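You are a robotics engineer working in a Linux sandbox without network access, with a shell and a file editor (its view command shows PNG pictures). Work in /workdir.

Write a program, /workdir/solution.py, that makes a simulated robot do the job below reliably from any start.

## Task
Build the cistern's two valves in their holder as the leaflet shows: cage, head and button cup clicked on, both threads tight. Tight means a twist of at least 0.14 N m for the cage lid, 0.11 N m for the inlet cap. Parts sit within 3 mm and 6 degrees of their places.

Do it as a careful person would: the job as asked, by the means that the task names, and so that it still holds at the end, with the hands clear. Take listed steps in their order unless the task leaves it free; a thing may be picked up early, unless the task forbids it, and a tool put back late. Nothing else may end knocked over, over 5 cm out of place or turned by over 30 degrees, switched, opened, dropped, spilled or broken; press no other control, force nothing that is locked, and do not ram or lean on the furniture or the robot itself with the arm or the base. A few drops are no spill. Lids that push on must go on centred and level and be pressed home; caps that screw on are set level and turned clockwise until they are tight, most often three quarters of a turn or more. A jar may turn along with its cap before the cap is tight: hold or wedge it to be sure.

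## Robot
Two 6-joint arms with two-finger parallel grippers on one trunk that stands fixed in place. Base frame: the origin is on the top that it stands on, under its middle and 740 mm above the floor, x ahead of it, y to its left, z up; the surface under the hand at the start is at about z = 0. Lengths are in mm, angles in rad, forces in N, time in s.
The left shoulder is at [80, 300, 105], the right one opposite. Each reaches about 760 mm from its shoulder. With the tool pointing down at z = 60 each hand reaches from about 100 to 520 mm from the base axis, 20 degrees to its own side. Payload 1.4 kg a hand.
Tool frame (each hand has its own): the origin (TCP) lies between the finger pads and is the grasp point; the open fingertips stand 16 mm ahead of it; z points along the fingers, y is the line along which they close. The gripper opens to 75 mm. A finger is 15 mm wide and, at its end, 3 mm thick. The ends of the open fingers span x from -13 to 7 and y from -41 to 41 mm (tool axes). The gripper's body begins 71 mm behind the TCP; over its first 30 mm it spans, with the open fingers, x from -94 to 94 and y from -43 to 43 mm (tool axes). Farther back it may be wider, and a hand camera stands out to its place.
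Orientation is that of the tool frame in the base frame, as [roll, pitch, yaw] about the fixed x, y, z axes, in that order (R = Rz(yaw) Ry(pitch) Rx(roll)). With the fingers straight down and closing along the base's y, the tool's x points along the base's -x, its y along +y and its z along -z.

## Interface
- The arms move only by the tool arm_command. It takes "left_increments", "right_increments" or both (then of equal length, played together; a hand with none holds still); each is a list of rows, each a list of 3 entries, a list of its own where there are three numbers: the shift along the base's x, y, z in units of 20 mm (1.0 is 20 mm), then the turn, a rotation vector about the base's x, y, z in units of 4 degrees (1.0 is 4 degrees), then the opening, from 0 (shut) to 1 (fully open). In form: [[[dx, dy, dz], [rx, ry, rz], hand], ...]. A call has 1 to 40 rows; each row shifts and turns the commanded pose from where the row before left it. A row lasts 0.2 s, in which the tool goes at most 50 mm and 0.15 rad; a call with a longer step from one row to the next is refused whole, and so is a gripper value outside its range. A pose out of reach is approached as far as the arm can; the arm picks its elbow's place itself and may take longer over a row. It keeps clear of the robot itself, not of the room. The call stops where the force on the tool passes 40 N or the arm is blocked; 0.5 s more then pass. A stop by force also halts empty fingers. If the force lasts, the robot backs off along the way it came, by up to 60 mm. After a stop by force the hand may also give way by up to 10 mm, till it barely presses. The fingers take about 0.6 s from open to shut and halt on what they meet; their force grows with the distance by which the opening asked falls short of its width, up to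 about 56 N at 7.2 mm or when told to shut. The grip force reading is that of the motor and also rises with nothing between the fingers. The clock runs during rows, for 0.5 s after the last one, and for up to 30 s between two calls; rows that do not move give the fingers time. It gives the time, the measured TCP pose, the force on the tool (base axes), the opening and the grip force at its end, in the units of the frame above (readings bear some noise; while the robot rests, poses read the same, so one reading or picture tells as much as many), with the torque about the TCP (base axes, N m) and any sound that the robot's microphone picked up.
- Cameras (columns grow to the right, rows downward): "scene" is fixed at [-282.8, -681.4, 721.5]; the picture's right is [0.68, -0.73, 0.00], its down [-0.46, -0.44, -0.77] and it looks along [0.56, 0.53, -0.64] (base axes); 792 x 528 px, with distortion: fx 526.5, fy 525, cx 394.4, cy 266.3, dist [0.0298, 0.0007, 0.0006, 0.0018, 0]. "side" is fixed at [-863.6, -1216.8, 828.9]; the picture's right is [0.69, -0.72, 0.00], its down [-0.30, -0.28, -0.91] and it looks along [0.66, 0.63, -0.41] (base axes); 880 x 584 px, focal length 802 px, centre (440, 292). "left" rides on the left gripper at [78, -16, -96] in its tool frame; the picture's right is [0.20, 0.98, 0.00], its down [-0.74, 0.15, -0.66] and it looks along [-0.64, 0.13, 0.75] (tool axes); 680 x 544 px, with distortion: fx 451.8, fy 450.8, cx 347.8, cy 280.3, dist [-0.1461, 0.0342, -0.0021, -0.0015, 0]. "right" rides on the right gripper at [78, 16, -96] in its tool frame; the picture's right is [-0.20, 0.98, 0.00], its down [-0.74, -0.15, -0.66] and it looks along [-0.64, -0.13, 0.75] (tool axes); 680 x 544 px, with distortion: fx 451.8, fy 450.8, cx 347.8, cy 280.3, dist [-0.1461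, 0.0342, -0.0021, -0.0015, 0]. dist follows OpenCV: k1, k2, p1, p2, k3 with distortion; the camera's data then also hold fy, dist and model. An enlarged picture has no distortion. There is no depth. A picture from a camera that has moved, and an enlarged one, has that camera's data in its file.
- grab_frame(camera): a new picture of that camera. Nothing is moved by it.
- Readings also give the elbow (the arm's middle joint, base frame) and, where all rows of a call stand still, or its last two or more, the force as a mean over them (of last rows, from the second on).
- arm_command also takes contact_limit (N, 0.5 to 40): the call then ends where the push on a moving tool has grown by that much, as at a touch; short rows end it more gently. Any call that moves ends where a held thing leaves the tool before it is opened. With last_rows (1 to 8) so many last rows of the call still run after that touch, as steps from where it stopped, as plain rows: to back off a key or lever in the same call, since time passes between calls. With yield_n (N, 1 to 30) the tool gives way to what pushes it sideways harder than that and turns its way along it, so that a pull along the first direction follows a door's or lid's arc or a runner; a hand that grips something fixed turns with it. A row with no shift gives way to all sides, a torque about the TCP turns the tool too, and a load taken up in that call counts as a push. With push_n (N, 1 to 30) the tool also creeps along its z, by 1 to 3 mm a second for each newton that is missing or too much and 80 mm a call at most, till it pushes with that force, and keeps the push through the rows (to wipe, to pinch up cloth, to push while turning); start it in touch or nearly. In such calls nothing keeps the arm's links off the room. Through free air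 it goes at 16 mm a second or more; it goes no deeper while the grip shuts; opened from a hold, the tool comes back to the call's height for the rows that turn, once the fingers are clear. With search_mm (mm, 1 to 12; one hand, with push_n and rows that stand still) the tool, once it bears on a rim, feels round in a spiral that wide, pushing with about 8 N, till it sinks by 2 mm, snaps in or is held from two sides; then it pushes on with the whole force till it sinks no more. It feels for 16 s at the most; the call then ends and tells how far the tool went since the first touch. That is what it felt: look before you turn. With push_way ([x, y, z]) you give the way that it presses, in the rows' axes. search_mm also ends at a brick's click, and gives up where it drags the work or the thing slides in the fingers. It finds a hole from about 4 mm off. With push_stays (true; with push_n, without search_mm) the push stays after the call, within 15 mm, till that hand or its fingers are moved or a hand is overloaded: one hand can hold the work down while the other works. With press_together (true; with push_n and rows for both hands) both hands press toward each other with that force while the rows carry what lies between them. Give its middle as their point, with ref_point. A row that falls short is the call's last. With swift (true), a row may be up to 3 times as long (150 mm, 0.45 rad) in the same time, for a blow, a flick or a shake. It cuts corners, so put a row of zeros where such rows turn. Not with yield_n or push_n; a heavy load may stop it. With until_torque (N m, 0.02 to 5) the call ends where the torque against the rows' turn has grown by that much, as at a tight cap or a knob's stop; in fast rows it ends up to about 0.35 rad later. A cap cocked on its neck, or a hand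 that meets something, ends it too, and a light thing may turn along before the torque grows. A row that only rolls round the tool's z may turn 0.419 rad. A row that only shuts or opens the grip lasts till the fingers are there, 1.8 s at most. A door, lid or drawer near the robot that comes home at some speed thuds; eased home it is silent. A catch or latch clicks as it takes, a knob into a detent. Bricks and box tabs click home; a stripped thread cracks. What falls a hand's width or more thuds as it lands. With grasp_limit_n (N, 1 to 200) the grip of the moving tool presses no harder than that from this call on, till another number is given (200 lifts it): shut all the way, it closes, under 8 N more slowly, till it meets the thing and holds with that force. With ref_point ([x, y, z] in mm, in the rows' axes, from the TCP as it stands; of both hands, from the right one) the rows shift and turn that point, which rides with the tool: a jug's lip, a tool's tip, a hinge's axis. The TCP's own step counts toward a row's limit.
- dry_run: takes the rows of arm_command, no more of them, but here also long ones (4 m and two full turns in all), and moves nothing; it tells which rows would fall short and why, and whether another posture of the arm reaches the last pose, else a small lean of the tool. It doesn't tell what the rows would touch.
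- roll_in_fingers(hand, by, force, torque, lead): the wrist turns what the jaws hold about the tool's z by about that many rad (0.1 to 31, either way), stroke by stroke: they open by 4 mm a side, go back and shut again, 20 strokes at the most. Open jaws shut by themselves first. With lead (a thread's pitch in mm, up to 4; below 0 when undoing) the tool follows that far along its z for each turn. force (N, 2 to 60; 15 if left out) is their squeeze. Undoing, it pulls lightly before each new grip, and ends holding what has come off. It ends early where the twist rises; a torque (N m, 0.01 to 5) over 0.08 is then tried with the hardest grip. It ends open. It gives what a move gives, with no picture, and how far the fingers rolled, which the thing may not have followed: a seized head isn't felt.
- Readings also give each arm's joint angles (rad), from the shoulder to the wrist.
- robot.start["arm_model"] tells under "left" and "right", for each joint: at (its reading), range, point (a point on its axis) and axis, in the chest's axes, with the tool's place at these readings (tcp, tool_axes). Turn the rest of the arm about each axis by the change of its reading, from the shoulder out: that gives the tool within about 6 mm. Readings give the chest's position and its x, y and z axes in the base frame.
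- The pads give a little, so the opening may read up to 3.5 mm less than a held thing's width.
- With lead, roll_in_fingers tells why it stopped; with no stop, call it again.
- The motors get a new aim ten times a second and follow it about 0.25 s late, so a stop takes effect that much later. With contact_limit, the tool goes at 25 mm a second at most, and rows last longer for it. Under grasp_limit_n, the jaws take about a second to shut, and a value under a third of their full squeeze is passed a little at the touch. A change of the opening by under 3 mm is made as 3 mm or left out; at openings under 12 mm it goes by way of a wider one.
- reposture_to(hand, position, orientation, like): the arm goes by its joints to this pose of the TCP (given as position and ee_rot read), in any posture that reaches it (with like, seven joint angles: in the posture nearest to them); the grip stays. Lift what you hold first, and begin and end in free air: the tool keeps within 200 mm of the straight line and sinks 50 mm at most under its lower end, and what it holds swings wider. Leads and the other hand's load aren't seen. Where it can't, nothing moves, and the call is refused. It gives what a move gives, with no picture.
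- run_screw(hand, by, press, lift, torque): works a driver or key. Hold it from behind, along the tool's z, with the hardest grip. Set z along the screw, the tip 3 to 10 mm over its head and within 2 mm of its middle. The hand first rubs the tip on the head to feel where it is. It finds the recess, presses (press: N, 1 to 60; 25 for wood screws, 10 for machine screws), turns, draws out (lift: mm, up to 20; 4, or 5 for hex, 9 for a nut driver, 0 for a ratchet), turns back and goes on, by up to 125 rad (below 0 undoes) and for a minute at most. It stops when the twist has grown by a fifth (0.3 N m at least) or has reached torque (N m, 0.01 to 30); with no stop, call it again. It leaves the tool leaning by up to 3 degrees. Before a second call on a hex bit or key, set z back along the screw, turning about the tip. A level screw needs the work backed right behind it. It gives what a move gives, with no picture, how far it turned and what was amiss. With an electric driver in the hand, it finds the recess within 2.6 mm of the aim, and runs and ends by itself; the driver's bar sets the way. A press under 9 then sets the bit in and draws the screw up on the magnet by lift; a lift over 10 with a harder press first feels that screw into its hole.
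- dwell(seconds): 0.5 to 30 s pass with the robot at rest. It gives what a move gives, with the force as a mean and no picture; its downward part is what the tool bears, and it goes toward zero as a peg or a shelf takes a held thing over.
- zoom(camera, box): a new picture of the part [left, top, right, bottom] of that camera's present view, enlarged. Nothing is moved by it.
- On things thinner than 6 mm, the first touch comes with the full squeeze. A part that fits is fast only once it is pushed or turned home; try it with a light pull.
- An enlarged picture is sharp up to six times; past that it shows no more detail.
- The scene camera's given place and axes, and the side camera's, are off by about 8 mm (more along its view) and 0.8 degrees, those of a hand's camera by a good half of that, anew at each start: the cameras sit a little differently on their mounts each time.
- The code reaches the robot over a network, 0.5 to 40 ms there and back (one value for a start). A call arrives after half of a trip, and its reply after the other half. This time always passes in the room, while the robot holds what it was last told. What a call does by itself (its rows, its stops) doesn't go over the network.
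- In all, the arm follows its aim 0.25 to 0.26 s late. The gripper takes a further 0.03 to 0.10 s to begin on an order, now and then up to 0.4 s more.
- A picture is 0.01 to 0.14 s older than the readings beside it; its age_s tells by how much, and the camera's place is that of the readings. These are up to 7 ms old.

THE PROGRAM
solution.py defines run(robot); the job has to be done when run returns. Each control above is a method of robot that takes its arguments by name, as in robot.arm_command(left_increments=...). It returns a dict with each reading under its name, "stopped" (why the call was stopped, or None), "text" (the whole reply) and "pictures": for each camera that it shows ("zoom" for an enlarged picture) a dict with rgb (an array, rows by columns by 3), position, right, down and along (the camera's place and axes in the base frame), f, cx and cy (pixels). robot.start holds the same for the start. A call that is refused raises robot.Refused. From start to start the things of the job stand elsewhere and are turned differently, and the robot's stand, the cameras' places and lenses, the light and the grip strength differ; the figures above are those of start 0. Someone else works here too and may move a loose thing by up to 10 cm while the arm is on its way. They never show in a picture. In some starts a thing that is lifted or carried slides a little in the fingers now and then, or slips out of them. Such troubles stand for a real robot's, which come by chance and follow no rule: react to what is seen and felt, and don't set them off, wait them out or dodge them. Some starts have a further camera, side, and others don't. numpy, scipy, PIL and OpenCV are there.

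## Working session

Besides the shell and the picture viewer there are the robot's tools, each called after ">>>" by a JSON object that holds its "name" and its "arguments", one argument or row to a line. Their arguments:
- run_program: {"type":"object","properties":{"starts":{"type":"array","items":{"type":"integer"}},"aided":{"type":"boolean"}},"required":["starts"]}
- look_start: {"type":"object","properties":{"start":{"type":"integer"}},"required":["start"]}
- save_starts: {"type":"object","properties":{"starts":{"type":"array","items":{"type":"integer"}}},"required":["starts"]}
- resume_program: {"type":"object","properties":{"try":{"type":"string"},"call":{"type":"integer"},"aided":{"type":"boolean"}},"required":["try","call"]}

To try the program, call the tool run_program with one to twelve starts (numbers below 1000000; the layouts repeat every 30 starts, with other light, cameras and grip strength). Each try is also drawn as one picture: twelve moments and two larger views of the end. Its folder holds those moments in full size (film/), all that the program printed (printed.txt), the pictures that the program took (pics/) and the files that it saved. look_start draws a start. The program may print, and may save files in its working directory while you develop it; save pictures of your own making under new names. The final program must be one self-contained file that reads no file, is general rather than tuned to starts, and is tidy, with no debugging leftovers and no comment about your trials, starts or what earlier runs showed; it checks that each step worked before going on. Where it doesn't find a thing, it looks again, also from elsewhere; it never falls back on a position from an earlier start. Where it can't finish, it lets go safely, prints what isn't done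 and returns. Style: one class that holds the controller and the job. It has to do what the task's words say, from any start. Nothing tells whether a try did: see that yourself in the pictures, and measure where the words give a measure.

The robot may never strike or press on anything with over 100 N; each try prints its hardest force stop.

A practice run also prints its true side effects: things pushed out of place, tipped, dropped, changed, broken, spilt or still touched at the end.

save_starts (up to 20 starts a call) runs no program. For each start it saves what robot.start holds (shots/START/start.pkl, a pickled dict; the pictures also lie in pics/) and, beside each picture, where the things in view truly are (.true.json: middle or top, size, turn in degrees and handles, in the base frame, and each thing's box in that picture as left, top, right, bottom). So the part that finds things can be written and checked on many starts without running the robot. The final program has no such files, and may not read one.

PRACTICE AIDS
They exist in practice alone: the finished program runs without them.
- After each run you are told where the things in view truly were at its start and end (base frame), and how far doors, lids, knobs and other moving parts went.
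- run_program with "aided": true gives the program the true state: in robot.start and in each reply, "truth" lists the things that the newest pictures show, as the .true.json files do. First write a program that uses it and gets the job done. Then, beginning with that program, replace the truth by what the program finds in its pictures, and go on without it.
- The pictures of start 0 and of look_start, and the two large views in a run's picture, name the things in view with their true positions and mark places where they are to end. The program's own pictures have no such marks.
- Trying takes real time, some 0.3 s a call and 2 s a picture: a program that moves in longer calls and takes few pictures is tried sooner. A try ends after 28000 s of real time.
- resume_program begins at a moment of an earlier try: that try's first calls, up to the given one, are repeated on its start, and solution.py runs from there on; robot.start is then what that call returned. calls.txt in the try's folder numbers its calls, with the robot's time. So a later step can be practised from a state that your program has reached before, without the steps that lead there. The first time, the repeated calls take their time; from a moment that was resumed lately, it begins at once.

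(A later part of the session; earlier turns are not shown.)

```bash
cd /workdir; cat src/1_base.py; wc -l src/*.py
```

```text
"""Builds the cistern's inlet valve and flush valve in their holder.

The hand cameras fit shape models to everything on the table. The same sightings calibrate the arms, whose
readings are a few degrees off. Each part is then picked up, measured in the fingers, set on its place and
checked, in the leaflet's order. Lengths are in mm, angles in rad and poses are 4 x 4 matrices.
"""
import re
from contextlib import suppress
from functools import lru_cache
from itertools import islice, product
from types import SimpleNamespace
from typing import NamedTuple

import cv2
import numpy as np
from scipy import sparse
from scipy.sparse.linalg import spsolve
from scipy.spatial.transform import Rotation

cv2.setNumThreads(1)

# ---------------------------------------------------------------- the robot

HANDS = ('left', 'right')
ARM_BASE = {'left': (60, 300, 0), 'right': (60, -300, 0)}
UPPER_ARM, FOREARM, ELBOW_BEND, WRIST, HAND_LENGTH, TCP_OFFSET = 264, 252.24, .2402, 74, 166.3, 44
JOINT_MIN = np.array([-2.58, -1.535, .3, -1.535, -1.535, -2.059])
JOINT_MAX = np.array([2.58, 2.059, 3.054, 1.535, 1.535, 2.059])
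# Expected size of an arm's errors: joint offsets, tilt and shift of its base and of its tool, sag of 4 joints.
ARM_ERRORS = np.array([.025] * 6 + [.02, .02, 5, 5, 5] + [.006, .006, 2, 2, 2] + [.001, .001, .006, .006])
PLAY = np.array([.003] * 3 + [.6] * 3)      # what remains of the tool's pose error once these are known
STIFFNESS = np.array([80, 80, 80, 10, 10, 10])   # of the joints, N m / rad
FRICTION = np.array([.002, .003, .0035, .003, .003, .0035])     # how far a moving joint trails its aim
FULL_OPENING = 75
# Cross sections of a finger: z, front x, back x, and the inner and outer y beyond half the opening.
FINGER = np.array([[14.35, 4.94, -5.77, 0, 2.92], [.85, 4.98, -18.2, .04, 5.25], [-13.4, 5.33, -31, .9, 7.7],
                   [-50.5, 5.13, -66.8, 3.55, 23.45], [-57.3, 3.8, -95, 3.24, 24.45]])
BODY_ROW = 470                              # below this row a hand camera sees its own gripper

# ---------------------------------------------------------------- the things


def sleeve(inner, outer, height, chamfer, lead=1.5):
    """The half cross section of a ring that is alike at both ends."""
    foot = [(inner, lead), (inner + lead, 0), (outer - chamfer, 0), (outer, chamfer)]
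    return foot + [(r, height - z) for r, z in foot[::-1]]


# Round parts: colour and half cross section (radius, height), standing the way they are built in.
PARTS = {
    'large gasket': ('black', sleeve(21, 28, 11, 1.2)),
    'small gasket': ('black', sleeve(12, 20, 10, 1.2)),
    'inlet riser': ('grey', [(0, 22), (10, 22), (11.5, 23.5), (11.5, 32), (19.6, 32), (19.6, 37.1), (13.1, 37.1),
                             (13.1, 87.1), (10.5, 87.1), (10.5, 190), (8.5, 192), (0, 192)]),
    'valve seat': ('white', [(0, 22), (18.9, 22), (20.4, 23.5), (20.4, 33.3), (28, 33.3), (28, 40.6), (23.4, 40.6),
                             (23.4, 49.6), (22, 51), (5.1, 51), (5.1, 150.8), (2.9, 153), (0, 153)]),
    'height ring': ('red', [(12.2, 0), (16.9, 0), (16.9, 14), (12.2, 14), (10.9, 12.7), (10.9, 1.3)]),
    'flush seal': ('red', [(5.6, 1.1), (6.7, 0), (21, 0), (21, 3.8), (9.3, 3.8), (9.3, 16), (6.4, 16), (5.6, 15.2)]),
    'lift tube': ('grey', [(5.5, 1.3), (6.8, 0), (17, 0), (17, 3.6), (11, 3.6), (11, 84.7), (9.7, 86), (6.3, 86),
                           (5.5, 85.2)]),
    'inlet float': ('blue', sleeve(11.3, 27, 48, 2.5, 1.8)),
    'flush float': ('yellow', sleeve(11.6, 21.5, 36, 1.5)),
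    'inlet head': ('white', [(0, 19), (11, 19), (11, 1.3), (12.3, 0), (16, 0), (16, 20), (21, 20), (21, 26), (18, 26),
                             (18, 37), (17, 38), (14.8, 38), (14.8, 25), (0, 25)]),
    'valve cage': ('white', [(24.1, 1.4), (25.5, 0), (28, 0), (28, 106), (24, 106), (24, 119), (23, 120), (20, 120),
                             (20, 104), (24.1, 104)]),
    'inlet diaphragm': ('orange', [(0, 0), (12.4, 0), (13.4, 1), (13.4, 4.2), (6, 4.2), (6, 25.6), (4.9, 26.7),
                                   (0, 26.7)]),
    'inlet cap': ('grey', [(0, 27), (7, 27), (7, 12.8), (18.5, 12.8), (18.5, 1.2), (19.7, 0), (22.5, 0), (22.5, 15),
                           (11, 15), (11, 28.6), (9.6, 30), (0, 30)]),
    'cage lid': ('blue', [(9, 12.6), (24.5, 12.6), (24.5, 1), (25.5, 0), (28, 0), (28, 15.5), (13, 15.5), (13, 26.8),
                          (11.8, 28), (9, 28)]),
    'button cup': ('chrome', [(0, 13), (13.5, 13), (13.5, 1.2), (14.7, 0), (16.8, 0), (16.8, 14), (25, 14), (25, 27),
                              (22.8, 27), (21.6, 25.8), (21.6, 15.1), (0, 15.1)]),
    'full flush ring': ('chrome', sleeve(9.4, 21, 22, 1.3, 1.3)),
    'half flush stud': ('green', [(0, 0), (7.5, 0), (8.9, 1.4), (8.9, 29.6), (7.5, 31), (0, 31)]),
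}
PEGS = {'inlet riser': 7.5, 'valve seat': 12.8}     # half side of the square peg under the part
PEG_LENGTH = 22
SOFT = ('flush seal', 'inlet diaphragm')            # squashed by the fingers
GASKETS = ('large gasket', 'small gasket')          # soft rings, taken by their wall
TOPPLE = {'inlet head': 1.9, 'button cup': 1.75}    # tilts from which these settle on their side
THIN = 5                                            # a wall that thin can be pinched at any slant
HOLDER_TOP = 40
FLUSH, INLET = 68, -68                              # the sockets along the holder, whose x axis points to the leaflet
BLOCKS = {'flush block': (14, 218), 'inlet block': (8.5, -213)}     # half side of the socket, y beside the holder
LEAFLET_WIDTH, LEAFLET_HEIGHT, LEAFLET_LEAN = 425, 305, .54


class Step(NamedTuple):
    on: str             # what the part goes on
    seat: float         # the height of its foot there, once it is home
    entry: float        # the height at which the two first meet
    joint: str          # laid, peg, slid, tight, click or thread
    holds: tuple        # the heights at which the fingers may take it
    force: float        # their squeeze
    y: float = 0


# The leaflet's steps in their order.
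STEPS = {
    'large gasket': Step('holder', HOLDER_TOP, 43, 'laid', (7.8,), 10, FLUSH),
    'small gasket': Step('holder', HOLDER_TOP, 43, 'laid', (7.5,), 10, INLET),
    'inlet riser': Step('holder', 18, 50, 'peg', (70, 100, 120, 140, 160), 40, INLET),
    'valve seat': Step('holder', 18, 51, 'peg', (100, 85, 115, 70, 130), 40, FLUSH),
    'height ring': Step('inlet riser', 87, 192, 'slid', (8,), 20),
    'flush seal': Step('valve seat', 51, 153, 'tight', (12,), 10),
    'lift tube': Step('valve seat', 67, 153, 'slid', (45, 60, 72), 25),
    'inlet float': Step('inlet riser', 101, 192, 'slid', (28, 38), 20),
    'flush float': Step('lift tube', 3.6, 86, 'slid', (20, 28), 20),
    'inlet head': Step('inlet riser', 173.7, 192, 'click', (23, 33.5), 45),
    'valve cage': Step('valve seat', 41, 153, 'click', (75, 90, 60), 45),
    'inlet diaphragm': Step('inlet head', 25.7, 38, 'laid', (21,), 8),
    'inlet cap': Step('inlet head', 26.5, 52.4, 'thread', (8, 22.5), 17),
    'cage lid': Step('valve cage', 107.4, 120, 'thread', (8, 22.5), 17),
    'button cup': Step('cage lid', 15.5, 28, 'click', (19,), 45),
    'full flush ring': Step('button cup', 15.1, 27, 'laid', (19, 11), 20),
    'half flush stud': Step('full flush ring', 0, 22, 'laid', (28, 16), 15),
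}

TIGHT = {'inlet cap': .11, 'cage lid': .14}         # the twist that is asked for, N m
SETBACKS = 9                                        # a step is given up after more than these
FREE_TWIST = .08                                    # what is felt as a rule while a cap runs free

# Hues as log(red / green) and log(blue / green), both taken relative to the table.
HUES = {'table': (0, 0), 'plain': (.28, -.01), 'wood': (.52, -.36), 'red': (1.28, -.01), 'orange': (.84, -.86),
        'yellow': (.46, -1.28), 'green': (-.5, -.5), 'blue': (-.35, .47)}
TABLE_HUE = (-.29, -.04, 4.7)
BRIGHTNESS = {'black': (-9, -.3), 'grey': (-1.05, .7), 'white': (-.6, 9), 'chrome': (-9, 9)}
# The quality of a fit beyond doubt, of a new thing's, of a known one's, and of one that speaks against the thing.
SURE, FOUND, TRACKED, DOUBTED = .72, .6, .5, .35
# How far a thing may be from the pose that it is noted at: turns and shifts about x (where its top points), y and z.
STANDING = (.003, .003, 10, 100, 100, .2)
ON_PEG = (.1, .1, 10, 100, 100, .8)
LYING = (1, .03, 10, 100, 100, 1.5)
LOOSE = (.3, .2, 10, 100, 100, 10)
BUILT_IN = (.06, .06, .1, 2, 2, 2)
SETTLED = (.008, .008, .03, .8, .8, .5)
IN_HAND = (.012, .05, .08, 2, .5, 2)        # y along the fingers' closing line, z along the part

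CELLS = np.mgrid[0:860:25, -850:851:25, 8:9].reshape(3, -1).T.astype(float)        # the table as it is searched

# ---------------------------------------------------------------- poses


def shift(x, y=None, z=None):
    """Translation by (x, y, z), or by an array of such vectors."""
    p = np.asarray(x, float) if y is None else np.stack(np.broadcast_arrays(x, y, z), -1)
    pose = np.tile(np.eye(4), p.shape[:-1] + (1, 1))
    pose[..., :3, 3] = p
    return pose


def turn(axis, angle):
    """Rotation about 'x', 'y' or 'z' by an angle or an array of angles."""
    i, j = {'x': (1, 2), 'y': (2, 0), 'z': (0, 1)}[axis]
    pose = np.tile(np.eye(4), np.shape(angle) + (1, 1))
    pose[..., i, i] = pose[..., j, j] = np.cos(angle)
    pose[..., j, i] = np.sin(angle)
    pose[..., i, j] = -pose[..., j, i]
    return pose


def twist(e):
    """Pose from a rotation vector and a shift."""
    e = np.asarray(e, float)
    pose = shift(e[..., 3:])
    pose[..., :3, :3] = Rotation.from_rotvec(e[..., :3].reshape(-1, 3)).as_matrix().reshape(e.shape[:-1] + (3, 3))
    return pose


def change(a, b):
    """Turn and shift, in base axes, that take pose a to pose b."""
    spin = b[..., :3, :3] @ np.swapaxes(a[..., :3, :3], -1, -2)
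    spin = Rotation.from_matrix(spin.reshape(-1, 3, 3)).as_rotvec().reshape(spin.shape[:-1])
    return np.concatenate([spin, b[..., :3, 3] - a[..., :3, 3]], -1)


def changed(pose, e):
    """The pose after a turn about its own origin and a shift, both in base axes."""
    out = twist(e) @ pose
    out[..., :3, 3] = pose[..., :3, 3] + np.asarray(e)[..., 3:]
    return out


def unspun(pose, like):
    """The pose turned about its own z axis to be as like the other as it can."""
    d = inverse(like) @ pose
    return pose @ turn('z', np.arctan2(d[..., 0, 1] - d[..., 1, 0], d[..., 0, 0] + d[..., 1, 1]))


def heading(pose):
    """The turn about the vertical that takes x to where the pose's z axis points."""
    return turn('z', np.arctan2(pose[..., 1, 2], pose[..., 0, 2]))


def inverse(pose):
    return np.linalg.inv(pose)


def apply(pose, points):
    points = np.asarray(points, float)
    if points.ndim == 1:
        return pose[..., :3, :3] @ points + pose[..., :3, 3]
    return points @ np.swapaxes(pose[..., :3, :3], -1, -2) + pose[..., None, :3, 3]


def adjoint(pose):
    """Carries a small twist from the frame 'pose' into the frame that 'pose' is given in."""
    out = np.zeros(pose.shape[:-2] + (6, 6))
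    out[..., :3, :3] = out[..., 3:, 3:] = pose[..., :3, :3]
    out[..., 3:, :3] = np.cross(pose[..., :3, 3:], pose[..., :3, :3], axis=-2)
    return out


def norm(v):
    return np.linalg.norm(v, axis=-1)


def unit(v):
    return v / (norm(v)[..., None] + 1e-12)


def wrap(angle, period=2 * np.pi):
    return (angle + period / 2) % period - period / 2


def leaning(azimuth, tilt):
    """Tool pointing down, its fingers leaning by tilt towards the azimuth (camera on the low side)."""
    return turn('z', azimuth) @ turn('y', np.pi - np.asarray(tilt))


def increments(poses, openings):
    """The rows that take the tool through the poses."""
    return [[(step[3:] / 20).tolist(), (np.degrees(step[:3]) / 4).tolist(), float(opening / FULL_OPENING)]
            for step, opening in zip(change(poses[:-1], poses[1:]), np.broadcast_to(openings, len(poses) - 1))]


# ---------------------------------------------------------------- arm kinematics

def other_hand(hand):
    return HANDS[1 - HANDS.index(hand)]


def links(hand, q):
    """Frames at the shoulder, elbow, two wrist joints and the tool for joint angles q."""
    q = np.moveaxis(q, -1, 0)
    shoulder = shift(ARM_BASE[hand]) @ turn('z', q[0]) @ shift(20, 0, 105) @ turn('y', q[1])
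    elbow = shoulder @ shift(0, 0, UPPER_ARM) @ turn('y', q[2] - ELBOW_BEND)
    pitch = elbow @ shift(0, 0, FOREARM) @ turn('y', q[3] + ELBOW_BEND)
    yaw = pitch @ shift(0, 0, WRIST) @ turn('x', q[4])
    return shoulder, elbow, pitch, yaw, yaw @ turn('z', q[5]) @ shift(TCP_OFFSET, 0, HAND_LENGTH)


def forward(hand, q):
    return links(hand, q)[-1]


def joints(hand, pose):
    """Joint angles for tool poses; poses out of reach give a straight elbow, which is out of range."""
    x, y, z = np.moveaxis(apply(pose, (-TCP_OFFSET, 0, -HAND_LENGTH)) - ARM_BASE[hand], -1, 0)
    base = np.arctan2(y, x)
    m = turn('z', -base) @ pose
    pitch = np.arctan2(m[..., 0, 2], m[..., 2, 2]) % (2 * np.pi)
    out, up = np.hypot(x, y) - 20 - WRIST * np.sin(pitch), z - 105 - WRIST * np.cos(pitch)
    bend = np.arccos(np.clip((out ** 2 + up ** 2 - UPPER_ARM ** 2 - FOREARM ** 2) / (2 * UPPER_ARM * FOREARM), -1, 1))
    lift = np.arctan2(out, up) - np.arctan2(FOREARM * np.sin(bend), UPPER_ARM + FOREARM * np.cos(bend))
    return np.stack([base, lift, bend + ELBOW_BEND, pitch - lift - bend - ELBOW_BEND,
                     -np.arcsin(np.clip(m[..., 1, 2], -1, 1)), np.arctan2(m[..., 1, 0], m[..., 1, 1])], -1)


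def joint_margin(q):
    """How far the joints are from their ends. An elbow that is nearly straight has little reach left."""
    return np.minimum(np.minimum(q - JOINT_MIN, JOINT_MAX - q).min(-1), 1.3 * (q[..., 2] - ELBOW_BEND) ** 2 - .005)


def within_range(hand, q):
    """The posture with all joints in range whose tool pose is the nearest, and how far off that is."""
    goal, weights = forward(hand, q), np.array([120] * 3 + [1] * 3)
    low, high = JOINT_MIN + .012, JOINT_MAX - .012
    for _ in range(4):
        q = np.clip(q, low, high)
        pose = forward(hand, q)
        slopes = change(pose, forward(hand, q + 1e-4 * np.eye(6))) * weights / 1e-4 * ((q > low) & (q < high))[:, None]
        q = q + np.linalg.solve(slopes @ slopes.T + 10 * np.eye(6), slopes @ (change(pose, goal) * weights))
    q = np.clip(q, low, high)
    return q, norm(change(forward(hand, q), goal) * weights)


def joint_errors(q, errors):
    """How far the joints truly are from their readings: an offset, and sag under the weight they carry."""
    upper, fore, pitch = q[..., 1], q[..., 1] + q[..., 2] - ELBOW_BEND, q[..., 1:4].sum(-1)
    wrist = np.sin(pitch) * (.9 + .57 * np.cos(q[..., 4]))
    elbow = wrist + 4.85 * np.sin(fore)
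    zero = 0 * wrist
    load = np.stack([zero, elbow + 8.25 * np.sin(upper), elbow, wrist, .57 * np.cos(pitch) * np.sin(q[..., 4]), zero], -1)
    return errors[..., :6] + load * errors[..., [16, 16, 17, 18, 19, 19]]


def mount_errors(hand, errors):
    """Where the arm's base and its tool truly are, relative to where they should be."""
    def pose(e):
        return twist(np.insert(e, 2, 0, axis=-1))
    return shift(ARM_BASE[hand]) @ pose(errors[..., 6:11]) @ inverse(shift(ARM_BASE[hand])), pose(errors[..., 11:16])


def true_links(hand, q, errors):
    base, tool = mount_errors(hand, errors)
    *frames, last = links(hand, q + joint_errors(q, errors))
    return [base @ frame for frame in (*frames, last @ tool)]


def true_pose(hand, q, errors):
    return true_links(hand, q, errors)[-1]


def bend(hand, q, force, point=(0, 0, 0)):
    """How far the joints' aims must pass q for that point of the tool to press with the force."""
    nudged = forward(hand, q[..., None, :] + 1e-3 * np.eye(6))
    return (apply(nudged, point) - apply(forward(hand, q), point)[..., None, :]) @ force / STIFFNESS


def stretch(hand, q, force):
    """How far the tool's aim lies from the tool while that presses down with the force."""
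    return norm((forward(hand, q + bend(hand, q, (0, 0, -force))) - forward(hand, q))[..., :3, 3])


def true_joints(hand, pose, errors):
    """The joint readings at which the tool truly is at the pose."""
    base, tool = mount_errors(hand, errors)
    q = joints(hand, inverse(base) @ pose @ inverse(tool))
    return q - joint_errors(q - errors[:6], errors)


   334 src/1_base.py
   382 src/2_shapes.py
   209 src/3_more.py
   220 src/4_core.py
   536 src/5_see.py
   162 src/6_plan.py
   486 src/7_act.py
  2329 total
```

```bash
cd /workdir; cat src/7_act.py
```

```text
    # ------------------------------------------------------------ handling

    def pick(self, name, plan):
        hand, thing = plan.hand, self.known[name]
        planned, step = thing.pose, STEPS[name]
        place = self.place_of(name) @ shift(0, 0, step.entry - step.seat) if plan.rest is None else plan.rest
        outward = np.arctan2(*(place[:2, 3] - ARM_BASE[hand][:2])[::-1])
        later = shift(place[:3, 3] + (0, 0, 30)) @ leaning(outward, .7)
        self.make_way(hand, [later, plan.standoff, planned @ plan.hold], place[:3, 3])
        self.travel(hand, true_joints(hand, plan.standoff, self.errors[hand]), plan.opening)
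        for within in (2.5, 1.):
            view = self.observe(hand)
            fit = view.fits.get(name)
            if within > 2 and fit and name == 'valve cage' and name in self.known and abs(planned[2, 2]) < .5:
                self.tell_ends(view, fit)
            if self.known.get(name) is not thing or norm(change(planned, thing.pose)[3:]) > 12:
                raise Setback('it is no longer where it was')
            if within > 2 and fit and quality(fit) < DOUBTED:
                self.forget(name, mistrust=True)
                raise Setback('it does not look as expected')
            self.glide(hand, *unspun(thing.pose, planned) @ ([plan.bend, plan.hold] if within > 2 else [plan.hold]))
            if self.settle(hand, unspun(thing.pose, planned) @ plan.hold, within) > within + 2.5:
                self.shunned[hand].append(self.posture(hand))
                raise Setback('the hand does not get there')
        self.set_opening(hand, 0, grasp_limit_n=step.force)
        self.trace('gripped', self.width(hand), plan.width, self.reading[hand + '_grip_force'])
        if not self.grips(hand, name, plan.width):
            self.let_go(hand, plan.opening)
            self.forget(name)
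            raise Setback('the fingers missed it')
        grip = inverse(self.tool(hand)) @ self.known.pop(name).pose
        middle = apply(grip, (0, 0, apply(inverse(grip), pad_point(name))[2]))
        centred = middle * (1, 0, 1) + inverse(plan.hold)[:3, 3] * (0, 1, 0)
        level = twist([*np.cross(grip[:3, 2], unit(grip[:3, 2] * (1, 0, 1))), 0, 0, 0])
        self.held = SimpleNamespace(name=name, hand=hand, width=plan.width, origin=thing.pose, drag=0,
                                    grip=shift(centred) @ level @ shift(-middle) @ grip)
        self.astray.discard(name)
        if not self.is_on(name, thing.pose):
            self.lift(LIFT)

    def grips(self, hand, name, width):
        return max(width - (8 if name in SOFT else 4), 1.2) < self.width(hand) < width + 3

    def lift(self, height):
        """Raises the held part by that height, or right off its place if it is on it, and measures it."""
        hand, step = self.held.hand, STEPS[self.held.name]
        x, y, z = (inverse(self.place_of(self.held.name)) @ self.held_pose())[:3, 3]
        if np.hypot(x, y) < 15:
            height = step.entry - step.seat + ABOVE - z
        if height > 0:
            self.glide(hand, shift(0, 0, height) @ self.tool(hand), slack=15)
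        self.measure_held()

    def let_go(self, hand, opening):
        """Opens the fingers and draws the hand back."""
        self.set_opening(hand, opening)
        self.held = None
        self.glide(hand, *self.way_out(hand, self.tool(hand), opening, self.room(hand))[1], slack=np.inf)

    def height_on(self, place):
        """How high the held part is above a place."""
        return (inverse(place) @ self.held_pose())[2, 3]

    def carry_to(self, pose, within=None, pace=.4):
        """Moves the held part in a straight line, and settles it there if a tolerance is given."""
        hand, tool = self.held.hand, pose @ inverse(self.held.grip)
        self.glide(hand, tool, pace=pace)
        if within:
            self.settle(hand, tool, within, self.held.grip[:3, 3])

    def bear_on(self, place, force, moves=np.eye(4)[None], pace=.3):
        """Presses the held part down on its place, as high as it now stands, while it makes those moves."""
        poses = place @ shift(0, 0, self.height_on(place)) @ moves
        return self.press(self.held.hand, poses @ inverse(self.held.grip), force, self.held.grip[:3, 3], pace)

    def put_down(self, rest):
        name, hand = self.held.name, self.held.hand
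        place, drop = self.plan_release(rest)
        tools = shift(0, 0, [drop, 10 + ABOVE]) @ place @ inverse(self.held.grip)
        self.make_way(hand, tools, place[:3, 3])
        self.travel(hand, true_joints(hand, tools[-1], self.errors[hand]))
        self.measure_held()
        self.carry_to(shift(0, 0, 6 + drop) @ place, 1.5)
        self.carry_to(shift(0, 0, drop - 2) @ place, pace=.15)
        self.known[name] = self.add_thing(name, place, LYING if place[2, 2] < .99 else ON_PEG if name in PEGS else STANDING)
        self.let_go(hand, min(self.held.width + RELEASE + 6, FULL_OPENING))
        fit = self.observe(hand).fits.get(name)
        if place[2, 2] < .99 and name in self.known and fit and quality(fit) < TRACKED:      # it has toppled or rolled
            self.astray.add(name)
            self.forget(name)
            self.observe(hand)

    def loosen_stack(self, name):
        """The parts under this one have some play and may have moved; they are measured afresh."""
        for below in self.built:
            thing = self.known[below]
            if norm(thing.pose[:2, 3] - self.place_of(name)[:2, 3]) < 60:
                self.known[below] = self.add_thing(below, thing.pose, SETTLED)

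    def bring_over(self, rim, rise):
        """Brings the held part high over its place, in view of the other hand. Gives its spin on the place, and the
        height at which it is to be let go."""
        name, hand = self.held.name, self.held.hand
        for _ in range(3):
            (place, drop), grip = self.plan_release(None), self.held.grip
            spin = inverse(self.place_of(name)) @ place
            tools = shift(0, 0, [rim + 3, drop, rise + ABOVE]) @ place @ inverse(grip)
            self.make_way(hand, tools, apply(place, (0, 0, rim + 3)), shape(name).radius, name in PEGS)
            self.travel(hand, true_joints(hand, tools[-1], self.errors[hand]))
            self.loosen_stack(name)
            self.measure_held(apply(place, (0, 0, rise + ABOVE - 5)))
            if norm(change(grip, self.held.grip)[:3]) < .12:
                break
        return spin, drop

    def line_up(self, spin, height):
        """Brings the held part over its place until the pictures show it there; gives the place."""
        name = self.held.name
        for _ in range(3):
            self.carry_to(self.place_of(name) @ spin @ shift(0, 0, height), .9)
            part = self.measure_held(apply(self.place_of(name), (0, 0, height + 5))).pose
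            off = change(np.eye(4), inverse(self.place_of(name) @ spin) @ part)
            if norm(off[3:5]) < 1.1 and norm(off[:3]) < .025:
                break
        return self.place_of(name) @ spin

    def lower(self, place, rim, goal, near, force=0):
        """Lowers the held part past the rim of its place to the goal, or until it stops near that, with as much force
        as it needs. Where it catches on the rim, it is raised a little and tried slightly aside."""
        held, joint = self.held, STEPS[self.held.name].joint
        aside, tries, stalled, way, moved = place, 0, force > 0, self.rng.uniform(0, 7), 15
        wiggle = np.array([0, .06, 0, -.06, 0] if joint == 'peg' else [0])
        while (height := self.height_on(place)) > goal + .7:
            at_rim = height > rim - 6
            stride = 0 if stalled else min(5 if abs(height - rim) < 6 else min(15, 3 + 1.3 * moved), height - goal + 2)
            if stalled:
                self.bear_on(aside, force, turn('z', wiggle * (1 + tries / 3) if at_rim else [0]))
            elif force:
                self.bear_on(aside, force, shift(0, 0, [-stride / 2, -stride]))
            else:
                self.carry_to(aside @ shift(0, 0, height - stride), pace=.15)
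            x, y, z = (inverse(place) @ self.held_pose())[:3, 3]
            self.trace('  lower', force, np.array([x, y, z]), self.width(held.hand))
            moved = height - z
            stalled, short = moved < 1.5, stride - moved
            if np.hypot(x, y) > 6 + force / 4 + max(short, 0) / 2:
                return False
            if not stalled:
                force = 0 if at_rim else min(max(force + short / 2, 0), 28) * (force > 0)
                held.drag = force
            elif z < goal + near and (force or not at_rim):
                break
            elif force < (8 if at_rim else 28 if joint in ('tight', 'slid') else 12):
                force += 4
            elif tries == 4 or not at_rim:
                return False
            else:
                aside = place @ shift(apply(turn('z', way + 2.4 * tries), (.5 + .3 * tries, 0, 0)))
                self.bear_on(place, 0)
                self.carry_to(aside @ shift(0, 0, rim + 3), 1)
                tries, force, stalled = tries + 1, 0, False
        return True

    def press_home(self, place):
        """Presses the held part ever harder: till it clicks if it is to, else well beyond the force it slides with."""
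        name, drag = self.held.name, self.held.drag
        for force in np.arange(drag + 4.5, 36 if STEPS[name].joint == 'click' else min(drag + 10, 33), 4):
            if name in self.fastened or not self.bear_on(place, force):
                break
            self.trace('  press', force, self.height_on(place), np.array(self.reading[self.held.hand + '_ft_force']))
        self.bear_on(place, 2)

    def push_down(self, place):
        """Pushes the seal down its rod. It is set on the rod's tip and then taken anew, so hard that it cannot cock;
        without the rod in it, that grip would squash it flat."""
        held, step = self.held, STEPS[self.held.name]
        height = min(self.height_on(place), step.entry - step.seat - 3)
        self.carry_to(place @ shift(0, 0, height), pace=.15)
        self.set_opening(held.hand, held.width + 5)
        self.carry_to(place @ shift(0, 0, min(height, step.entry - step.seat - 4)), .9)
        self.set_opening(held.hand, 0, grasp_limit_n=40)
        if not self.grips(held.hand, held.name, held.width):
            raise Setback('the fingers missed it')
        self.measure_held(apply(place, (0, 0, height + 6)))
        return self.lower(place, np.inf, 0, 3.5, 4)

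    def set_on(self):
        """Brings the held part to its place and lowers it there. Gives the place and the height to let go at."""
        name, step = self.held.name, STEPS[self.held.name]
        rise = step.entry - step.seat
        rim = PEG_LENGTH if step.joint == 'peg' else rise
        near = {'click': 7, 'thread': 14}.get(step.joint, 2 if name in GASKETS else 3.5)
        if self.is_on(name, self.held_pose()):
            place = unspun(self.place_of(name), self.held_pose())
            _, (drop,) = self.placing(self.held.hand, name, None, (inverse(self.place_of(name)) @ place @ inverse(self.held.grip))[None], self.held.width)
            if step.joint != 'tight':
                self.lower(place, rim, drop, near)
            return place, drop
        for _ in range(2):
            spin, drop = self.bring_over(rim, rise)
            place = self.line_up(spin, rise + 4)
            if rim < rise:
                place = self.line_up(spin, rim + 4)
            if step.joint == 'tight' or self.lower(place, rim, drop, near):
                return place, drop
            self.bear_on(place, 0)
            self.carry_to(place @ shift(0, 0, rise + ABOVE))
            self.watching[other_hand(self.held.hand)], self.boldness = None, self.boldness + 1
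        raise Setback('it does not go on')

    def insert(self):
        joint = STEPS[self.held.name].joint
        place, drop = self.set_on()
        if joint == 'thread':
            self.screw_on()
            return self.release()
        if joint == 'tight' and self.push_down(place) or joint in ('peg', 'click') or joint == 'slid' and self.held.drag and not drop:
            self.press_home(place)
        if not drop or self.held.drag:
            self.bear_on(place, 0)
        self.trace('down', self.height_on(place), drop)
        self.release()

    def release(self):
        """Lets go of the held part on its place and checks it there."""
        name, hand = self.held.name, self.held.hand
        self.loosen_stack(name)
        place = unspun(self.place_of(name), self.held_pose())
        self.last_seen[name] = SimpleNamespace(name=name, pose=place @ shift(0, 0, max(self.height_on(place), 0)))
        self.let_go(hand, min(self.held.width + RELEASE, FULL_OPENING))
        if not self.check(name):
            raise Setback('it does not show on its place')

    def twist_on(self):
        """The torque with which the held part resists a clockwise turn, along with the joints' friction."""
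        hand = self.held.hand
        lever = (self.tool(hand) - self.held_pose())[:3, 3] / 1000
        return (self.reading[hand + '_moment'] + np.cross(lever, self.reading[hand + '_ft_force']))[2]

    def regrip(self, tools):
        """Lets go of the cap, swings the fingers round it through those poses and takes it again."""
        held, hand = self.held, self.held.hand
        place = unspun(self.place_of(held.name), self.held_pose())
        self.bear_on(place, 0)
        raised = shift(0, 0, max(self.height_on(place), 0))
        self.set_opening(hand, held.width + RELEASE)
        self.press(hand, raised @ tools, 0, (0, 0, 0), 1)
        self.settle(hand, raised @ tools[-1], 1.6)
        self.set_opening(hand, 0, grasp_limit_n=STEPS[held.name].force)
        held.grip = inverse(self.tool(hand)) @ unspun(place @ raised, self.held_pose())
        if not self.grips(hand, held.name, held.width):
            raise Setback('the fingers missed it')

    def turn_cap(self, way, most):
        """Turns the held cap in strokes by at most that angle, clockwise if the way is -1. Tells whether it got tight:
        whether the twist has risen over that of the free run by much more than is asked, or by well more for long."""
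        name, hand = self.held.name, self.held.hand
        place, spins = unspun(self.place_of(name), self.held_pose()), turn('z', way * np.arange(-20, 21) * .1)
        tools = place @ spins @ inverse(self.held.grip)
        room = pack(self.scenery() + solids_of(name, place))
        free = np.isfinite(self.strain(hand, shift(0, 0, 2) @ tools, self.held.width + RELEASE, room))
        last = 20 + min(np.cumprod(free[21:]).sum(), 16)
        first = max(20 - np.cumprod(free[19::-1]).sum(), last - 22)
        if last - first < 4:
            raise Setback('there is no room to turn it')
        self.make_way(hand, tools[[20, *range(first, last, 4), last]], place[:3, 3])
        now, twists, rise, tight = 20, self.twists.setdefault(name, []), np.zeros(1), False
        while most > 0 and not tight:
            if last - now < 2:
                self.regrip(tools[first:now][::-1])
                now = first
            stride, force = (2, 1) if rise[-1] > .05 else (4, 3 * (way < 0))
            stride = min(stride, last - now)
            self.bear_on(place, force, spins[now + 1:now + stride + 1], 1)
            now, most = now + stride, most - stride * .1
            if way < 0:
                twists.append(self.twist_on())
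                rise = np.array(twists) - (np.median(twists[:25]) if len(twists) > 8 else FREE_TWIST)
                tight = any(rise[-n:].sum() > n * times * TIGHT[name] for n, times in ((2, 1.7), (4, 1.3), (14, 1.05)))
        if abs(now - 20) > 1:
            self.regrip(tools[np.linspace(now, 20, abs(now - 20) + 1, dtype=int)[1:]])
        return tight

    def screw_on(self):
        """Screws the held cap tight. If it jams on the way it is cocked, and is screwed off again."""
        name = self.held.name
        self.checkpoint('thread ' + name)
        tight = self.turn_cap(-1, 25)
        self.trace('twists', name, len(self.twists[name]), np.median(self.twists[name][:25]), np.round(self.twists[name][-15:], 2).tolist())
        self.bear_on(unspun(self.place_of(name), self.held_pose()), 0)
        self.loosen_stack(name)
        self.measure_held(apply(self.place_of(name), shape(name).middle))
        if self.height_on(self.place_of(name)) > 3.2:
            self.turn_cap(1, 7)
            del self.twists[name]
            self.lift(0)
            raise Setback('the thread does not take')
        if tight:
            self.fastened.add(name)

    def fit_askew(self, views, name, place):
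        """For each view, the best fit of a part that may sit high, aside or tilted on its place."""
        step, model = STEPS[name], shape(name)
        x, y, z = np.mgrid[-12:12.1:3, -12:12.1:3, 0:step.entry - step.seat + 9:3].reshape(3, -1)
        tilts = twist(np.vstack([circle(tilt, 0) * (1, 1, 0, 0, 0, 0) for tilt in (.1, .35, .65)]))
        poses = ((place @ shift(model.middle) @ shift(x, y, z))[:, None] @ tilts @ shift(-model.middle)).reshape(-1, 4, 4)
        score = sum(rank_poses(view, name, poses, matching(view, name)) for view in views)
        return [max(filter(None, (self.fit_afresh(view, name, pose, 4, True) for pose in poses[np.argsort(-score)[:24:4]])),
                    key=quality, default=None) for view in views]

    def check(self, name):
        """Tells whether the part shows on its place or rod. It counts as built in only if it is right down and fast."""
        step, model = STEPS[name], shape(name)
        place = unspun(self.place_of(name), self.last_seen[name].pose)
        spot = apply(place, model.middle + (0, 0, (self.last_seen[name].pose - place)[2, 3] / 2))
        views = [self.watch(hand, spot if self.watching[hand] else None) for hand in HANDS]
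        heights = np.arange(3.5, step.entry - step.seat + 3, 3.5)
        fits = [best_fit(lambda start: fit_shape(view, name, start, shift(apply(start, model.middle)), BUILT_IN,
                                                 self.obstacles()), view, place, (2.5,), heights) for view in views]
        self.trace('check', *[fit and quality(fit) for fit in fits])
        needed, sigma = TRACKED, BUILT_IN
        if not any(fit and quality(fit) >= needed for fit in fits):
            needed, sigma, fits = FOUND, LOOSE, self.fit_askew(views, name, place)
            self.trace('askew', *[fit and quality(fit) for fit in fits])
        best = max(filter(None, fits), key=lambda fit: quality(fit) * (.5 + fit.share), default=None)
        for view, fit in zip(views, fits):
            view.fits[name] = fit
        if not best or quality(best) < needed:
            return False
        self.known[name] = thing = self.add_thing(name, best.pose, sigma)
        del self.last_seen[name]
        for view, fit in zip(views, fits):
            if fit and quality(fit) >= TRACKED and norm(change(fit.pose, best.pose)[3:]) < 4:
                self.add_sighting(view, thing, fit)
        self.adjust(views[0])
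        self.play[views[1].shot.hand] = views[1].shot.play
        off = change(np.eye(4), unspun(inverse(self.place_of(name)) @ thing.pose, np.eye(4)))
        self.trace('  off', off)
        if off[5] + model.radius * norm(off[:2]) > (2.6 if name in GASKETS else 3) or norm(off[3:5]) > 2.8:
            raise Setback('it is not right down')
        if step.joint in ('click', 'thread') and name not in self.fastened:
            raise Setback('it is not fast')
        self.built.append(name)
        return True

    def expect_on_place(self, name):
        self.last_seen[name] = SimpleNamespace(name=name, pose=self.place_of(name))

    def find(self, name):
        """Looks for a part all over the table. If it was let go on its place, that is first checked from two new
        sides; if it is not there, it has fallen and may lie any way up."""
        seen = self.last_seen.get(name)
        if seen and STEPS[name].on in self.known and norm((seen.pose - self.place_of(name))[:2, 3]) < 20:
            spot = apply(seen.pose, shape(name).middle)
            self.boldness, self.watching = self.boldness + 1, dict.fromkeys(HANDS)
            for hand in HANDS:
                self.make_way(other_hand(hand), [self.tool(other_hand(hand))], spot)
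            if name in self.known or self.check(name):
                return
            self.astray.add(name)
            self.suspect(spot, 150, 4)
        self.survey([name, 'holder'], 14)
        if name not in self.known:
            if name in self.astray and STEPS[name].on in self.known:
                self.expect_on_place(name)
            self.astray.add(name)
            self.decoys.clear()
            raise Setback('it is nowhere to be seen')

    # ------------------------------------------------------------ the job

    def leave_start(self):
        for hand in HANDS:
            self.observe(hand)
            x, y, z = self.read_pose(hand)[:3, 3]
            q = joints(hand, shift([x - 10, x - 40], y, [z + 35, z + 125]) @ leaning(0, [.2, .6]))
            self.send(hand, np.clip(q, JOINT_MIN + .06, JOINT_MAX - .06))

    def still_holds(self):
        """Checks that the held part is still between the fingers; if not, it is to be looked for under them."""
        held = self.held
        self.call('dwell', seconds=1)
        if not self.grips(held.hand, held.name, held.width):
            self.astray.add(held.name)
            self.suspect(self.held_pose()[:3, 3], 150, 4)
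            self.suspect(held.origin[:3, 3], 100, 2)
            if norm((self.held_pose() - self.place_of(held.name))[:2, 3]) < 30:
                self.expect_on_place(held.name)
            self.held = None
        return self.held is not None

    def back_off(self):
        """Draws empty hands away from what they are close to."""
        for hand in HANDS:
            room, opening = self.room(hand), self.width(hand)
            if not self.load(hand) and self.gap(hand, self.posture(hand)[None], [opening], room)[0] < 12:
                cost, way = self.way_out(hand, self.tool(hand), opening, room)
                self.glide(hand, *(way if np.isfinite(cost) else [shift(0, 0, 12) @ self.tool(hand)]), slack=np.inf)

    def set_aside(self):
        """Puts the held part down wherever its hold allows."""
        origin = self.held.origin
        for rest in self.free_rests(self.held.name, origin) + [origin]:
            try:
                self.plan_release(rest)
            except Setback:
                continue
            return self.put_down(rest)
        raise Setback('there is no place to put it down')

    def build_in(self, name):
        setbacks = self.boldness = 0
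        for _ in range(2 * SETBACKS + 8):
            if name in self.built or setbacks > SETBACKS:
                break
            try:
                if setbacks:
                    self.back_off()
                if self.held and self.is_on(name, self.held_pose()):
                    self.release()
                elif self.held and self.still_holds():
                    self.lift(15)
                    if setbacks % 2:
                        self.insert()
                    else:
                        self.set_aside()
                elif name not in self.known or 'holder' not in self.known:
                    self.find(name)
                else:
                    plan = self.plan(name)
                    self.trace('plan', name, plan)
                    self.pick(name, plan)
                    if plan.rest is None:
                        self.insert()
                    else:
                        self.put_down(plan.rest)
            except Setback as setback:
                self.trace('SETBACK', name, setback)
                setbacks, self.boldness = setbacks + 1, self.boldness + .3
        if name not in self.built:
            raise Setback(f'the {name} could not be built in')

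    def withdraw(self):
        """Takes both hands up and back from the work."""
        self.back_off()
        for hand in HANDS:
            pool = self.viewpoints[hand]
            home = np.add(ARM_BASE[hand], (200, 0, 350))
            self.take_post(hand, pool.q, norm(pool.cameras[:, :3, 3] - home) + travel_distance(pool.q, self.posture(hand)) / 5)

    def empty_hand(self):
        """Lets go of a part that could not be built in, where it cannot fall."""
        held = self.held
        if held and not self.is_on(held.name, self.held_pose()):
            with suppress(Setback):
                return self.set_aside()
            self.send(held.hand, self.posture_for(held.hand, shift(0, 0, [-20, -40, -60]) @ self.tool(held.hand)), contact_limit=6)

    def look_round(self):
        """Finds the holder and the parts. What does not show now is searched for again when its turn comes."""
        with suppress(Setback):
            self.leave_start()
        with suppress(Setback):
            self.survey(self.missing(), 36)

    def build(self):
        try:
            for name in STEPS:
                self.build_in(name)
        except Setback as setback:
            print(f'Stopped: {setback}. Not done:', ', '.join(name for name in STEPS if name not in self.built))
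            self.trace('NOT DONE', setback)
            with suppress(Setback):
                self.empty_hand()
        with suppress(Setback):
            if self.held:
                self.let_go(self.held.hand, min(self.held.width + RELEASE, FULL_OPENING))
        with suppress(Setback):
            self.withdraw()


def run(robot):
    builder = ValveBuilder(robot)
    builder.look_round()
    builder.build()
```

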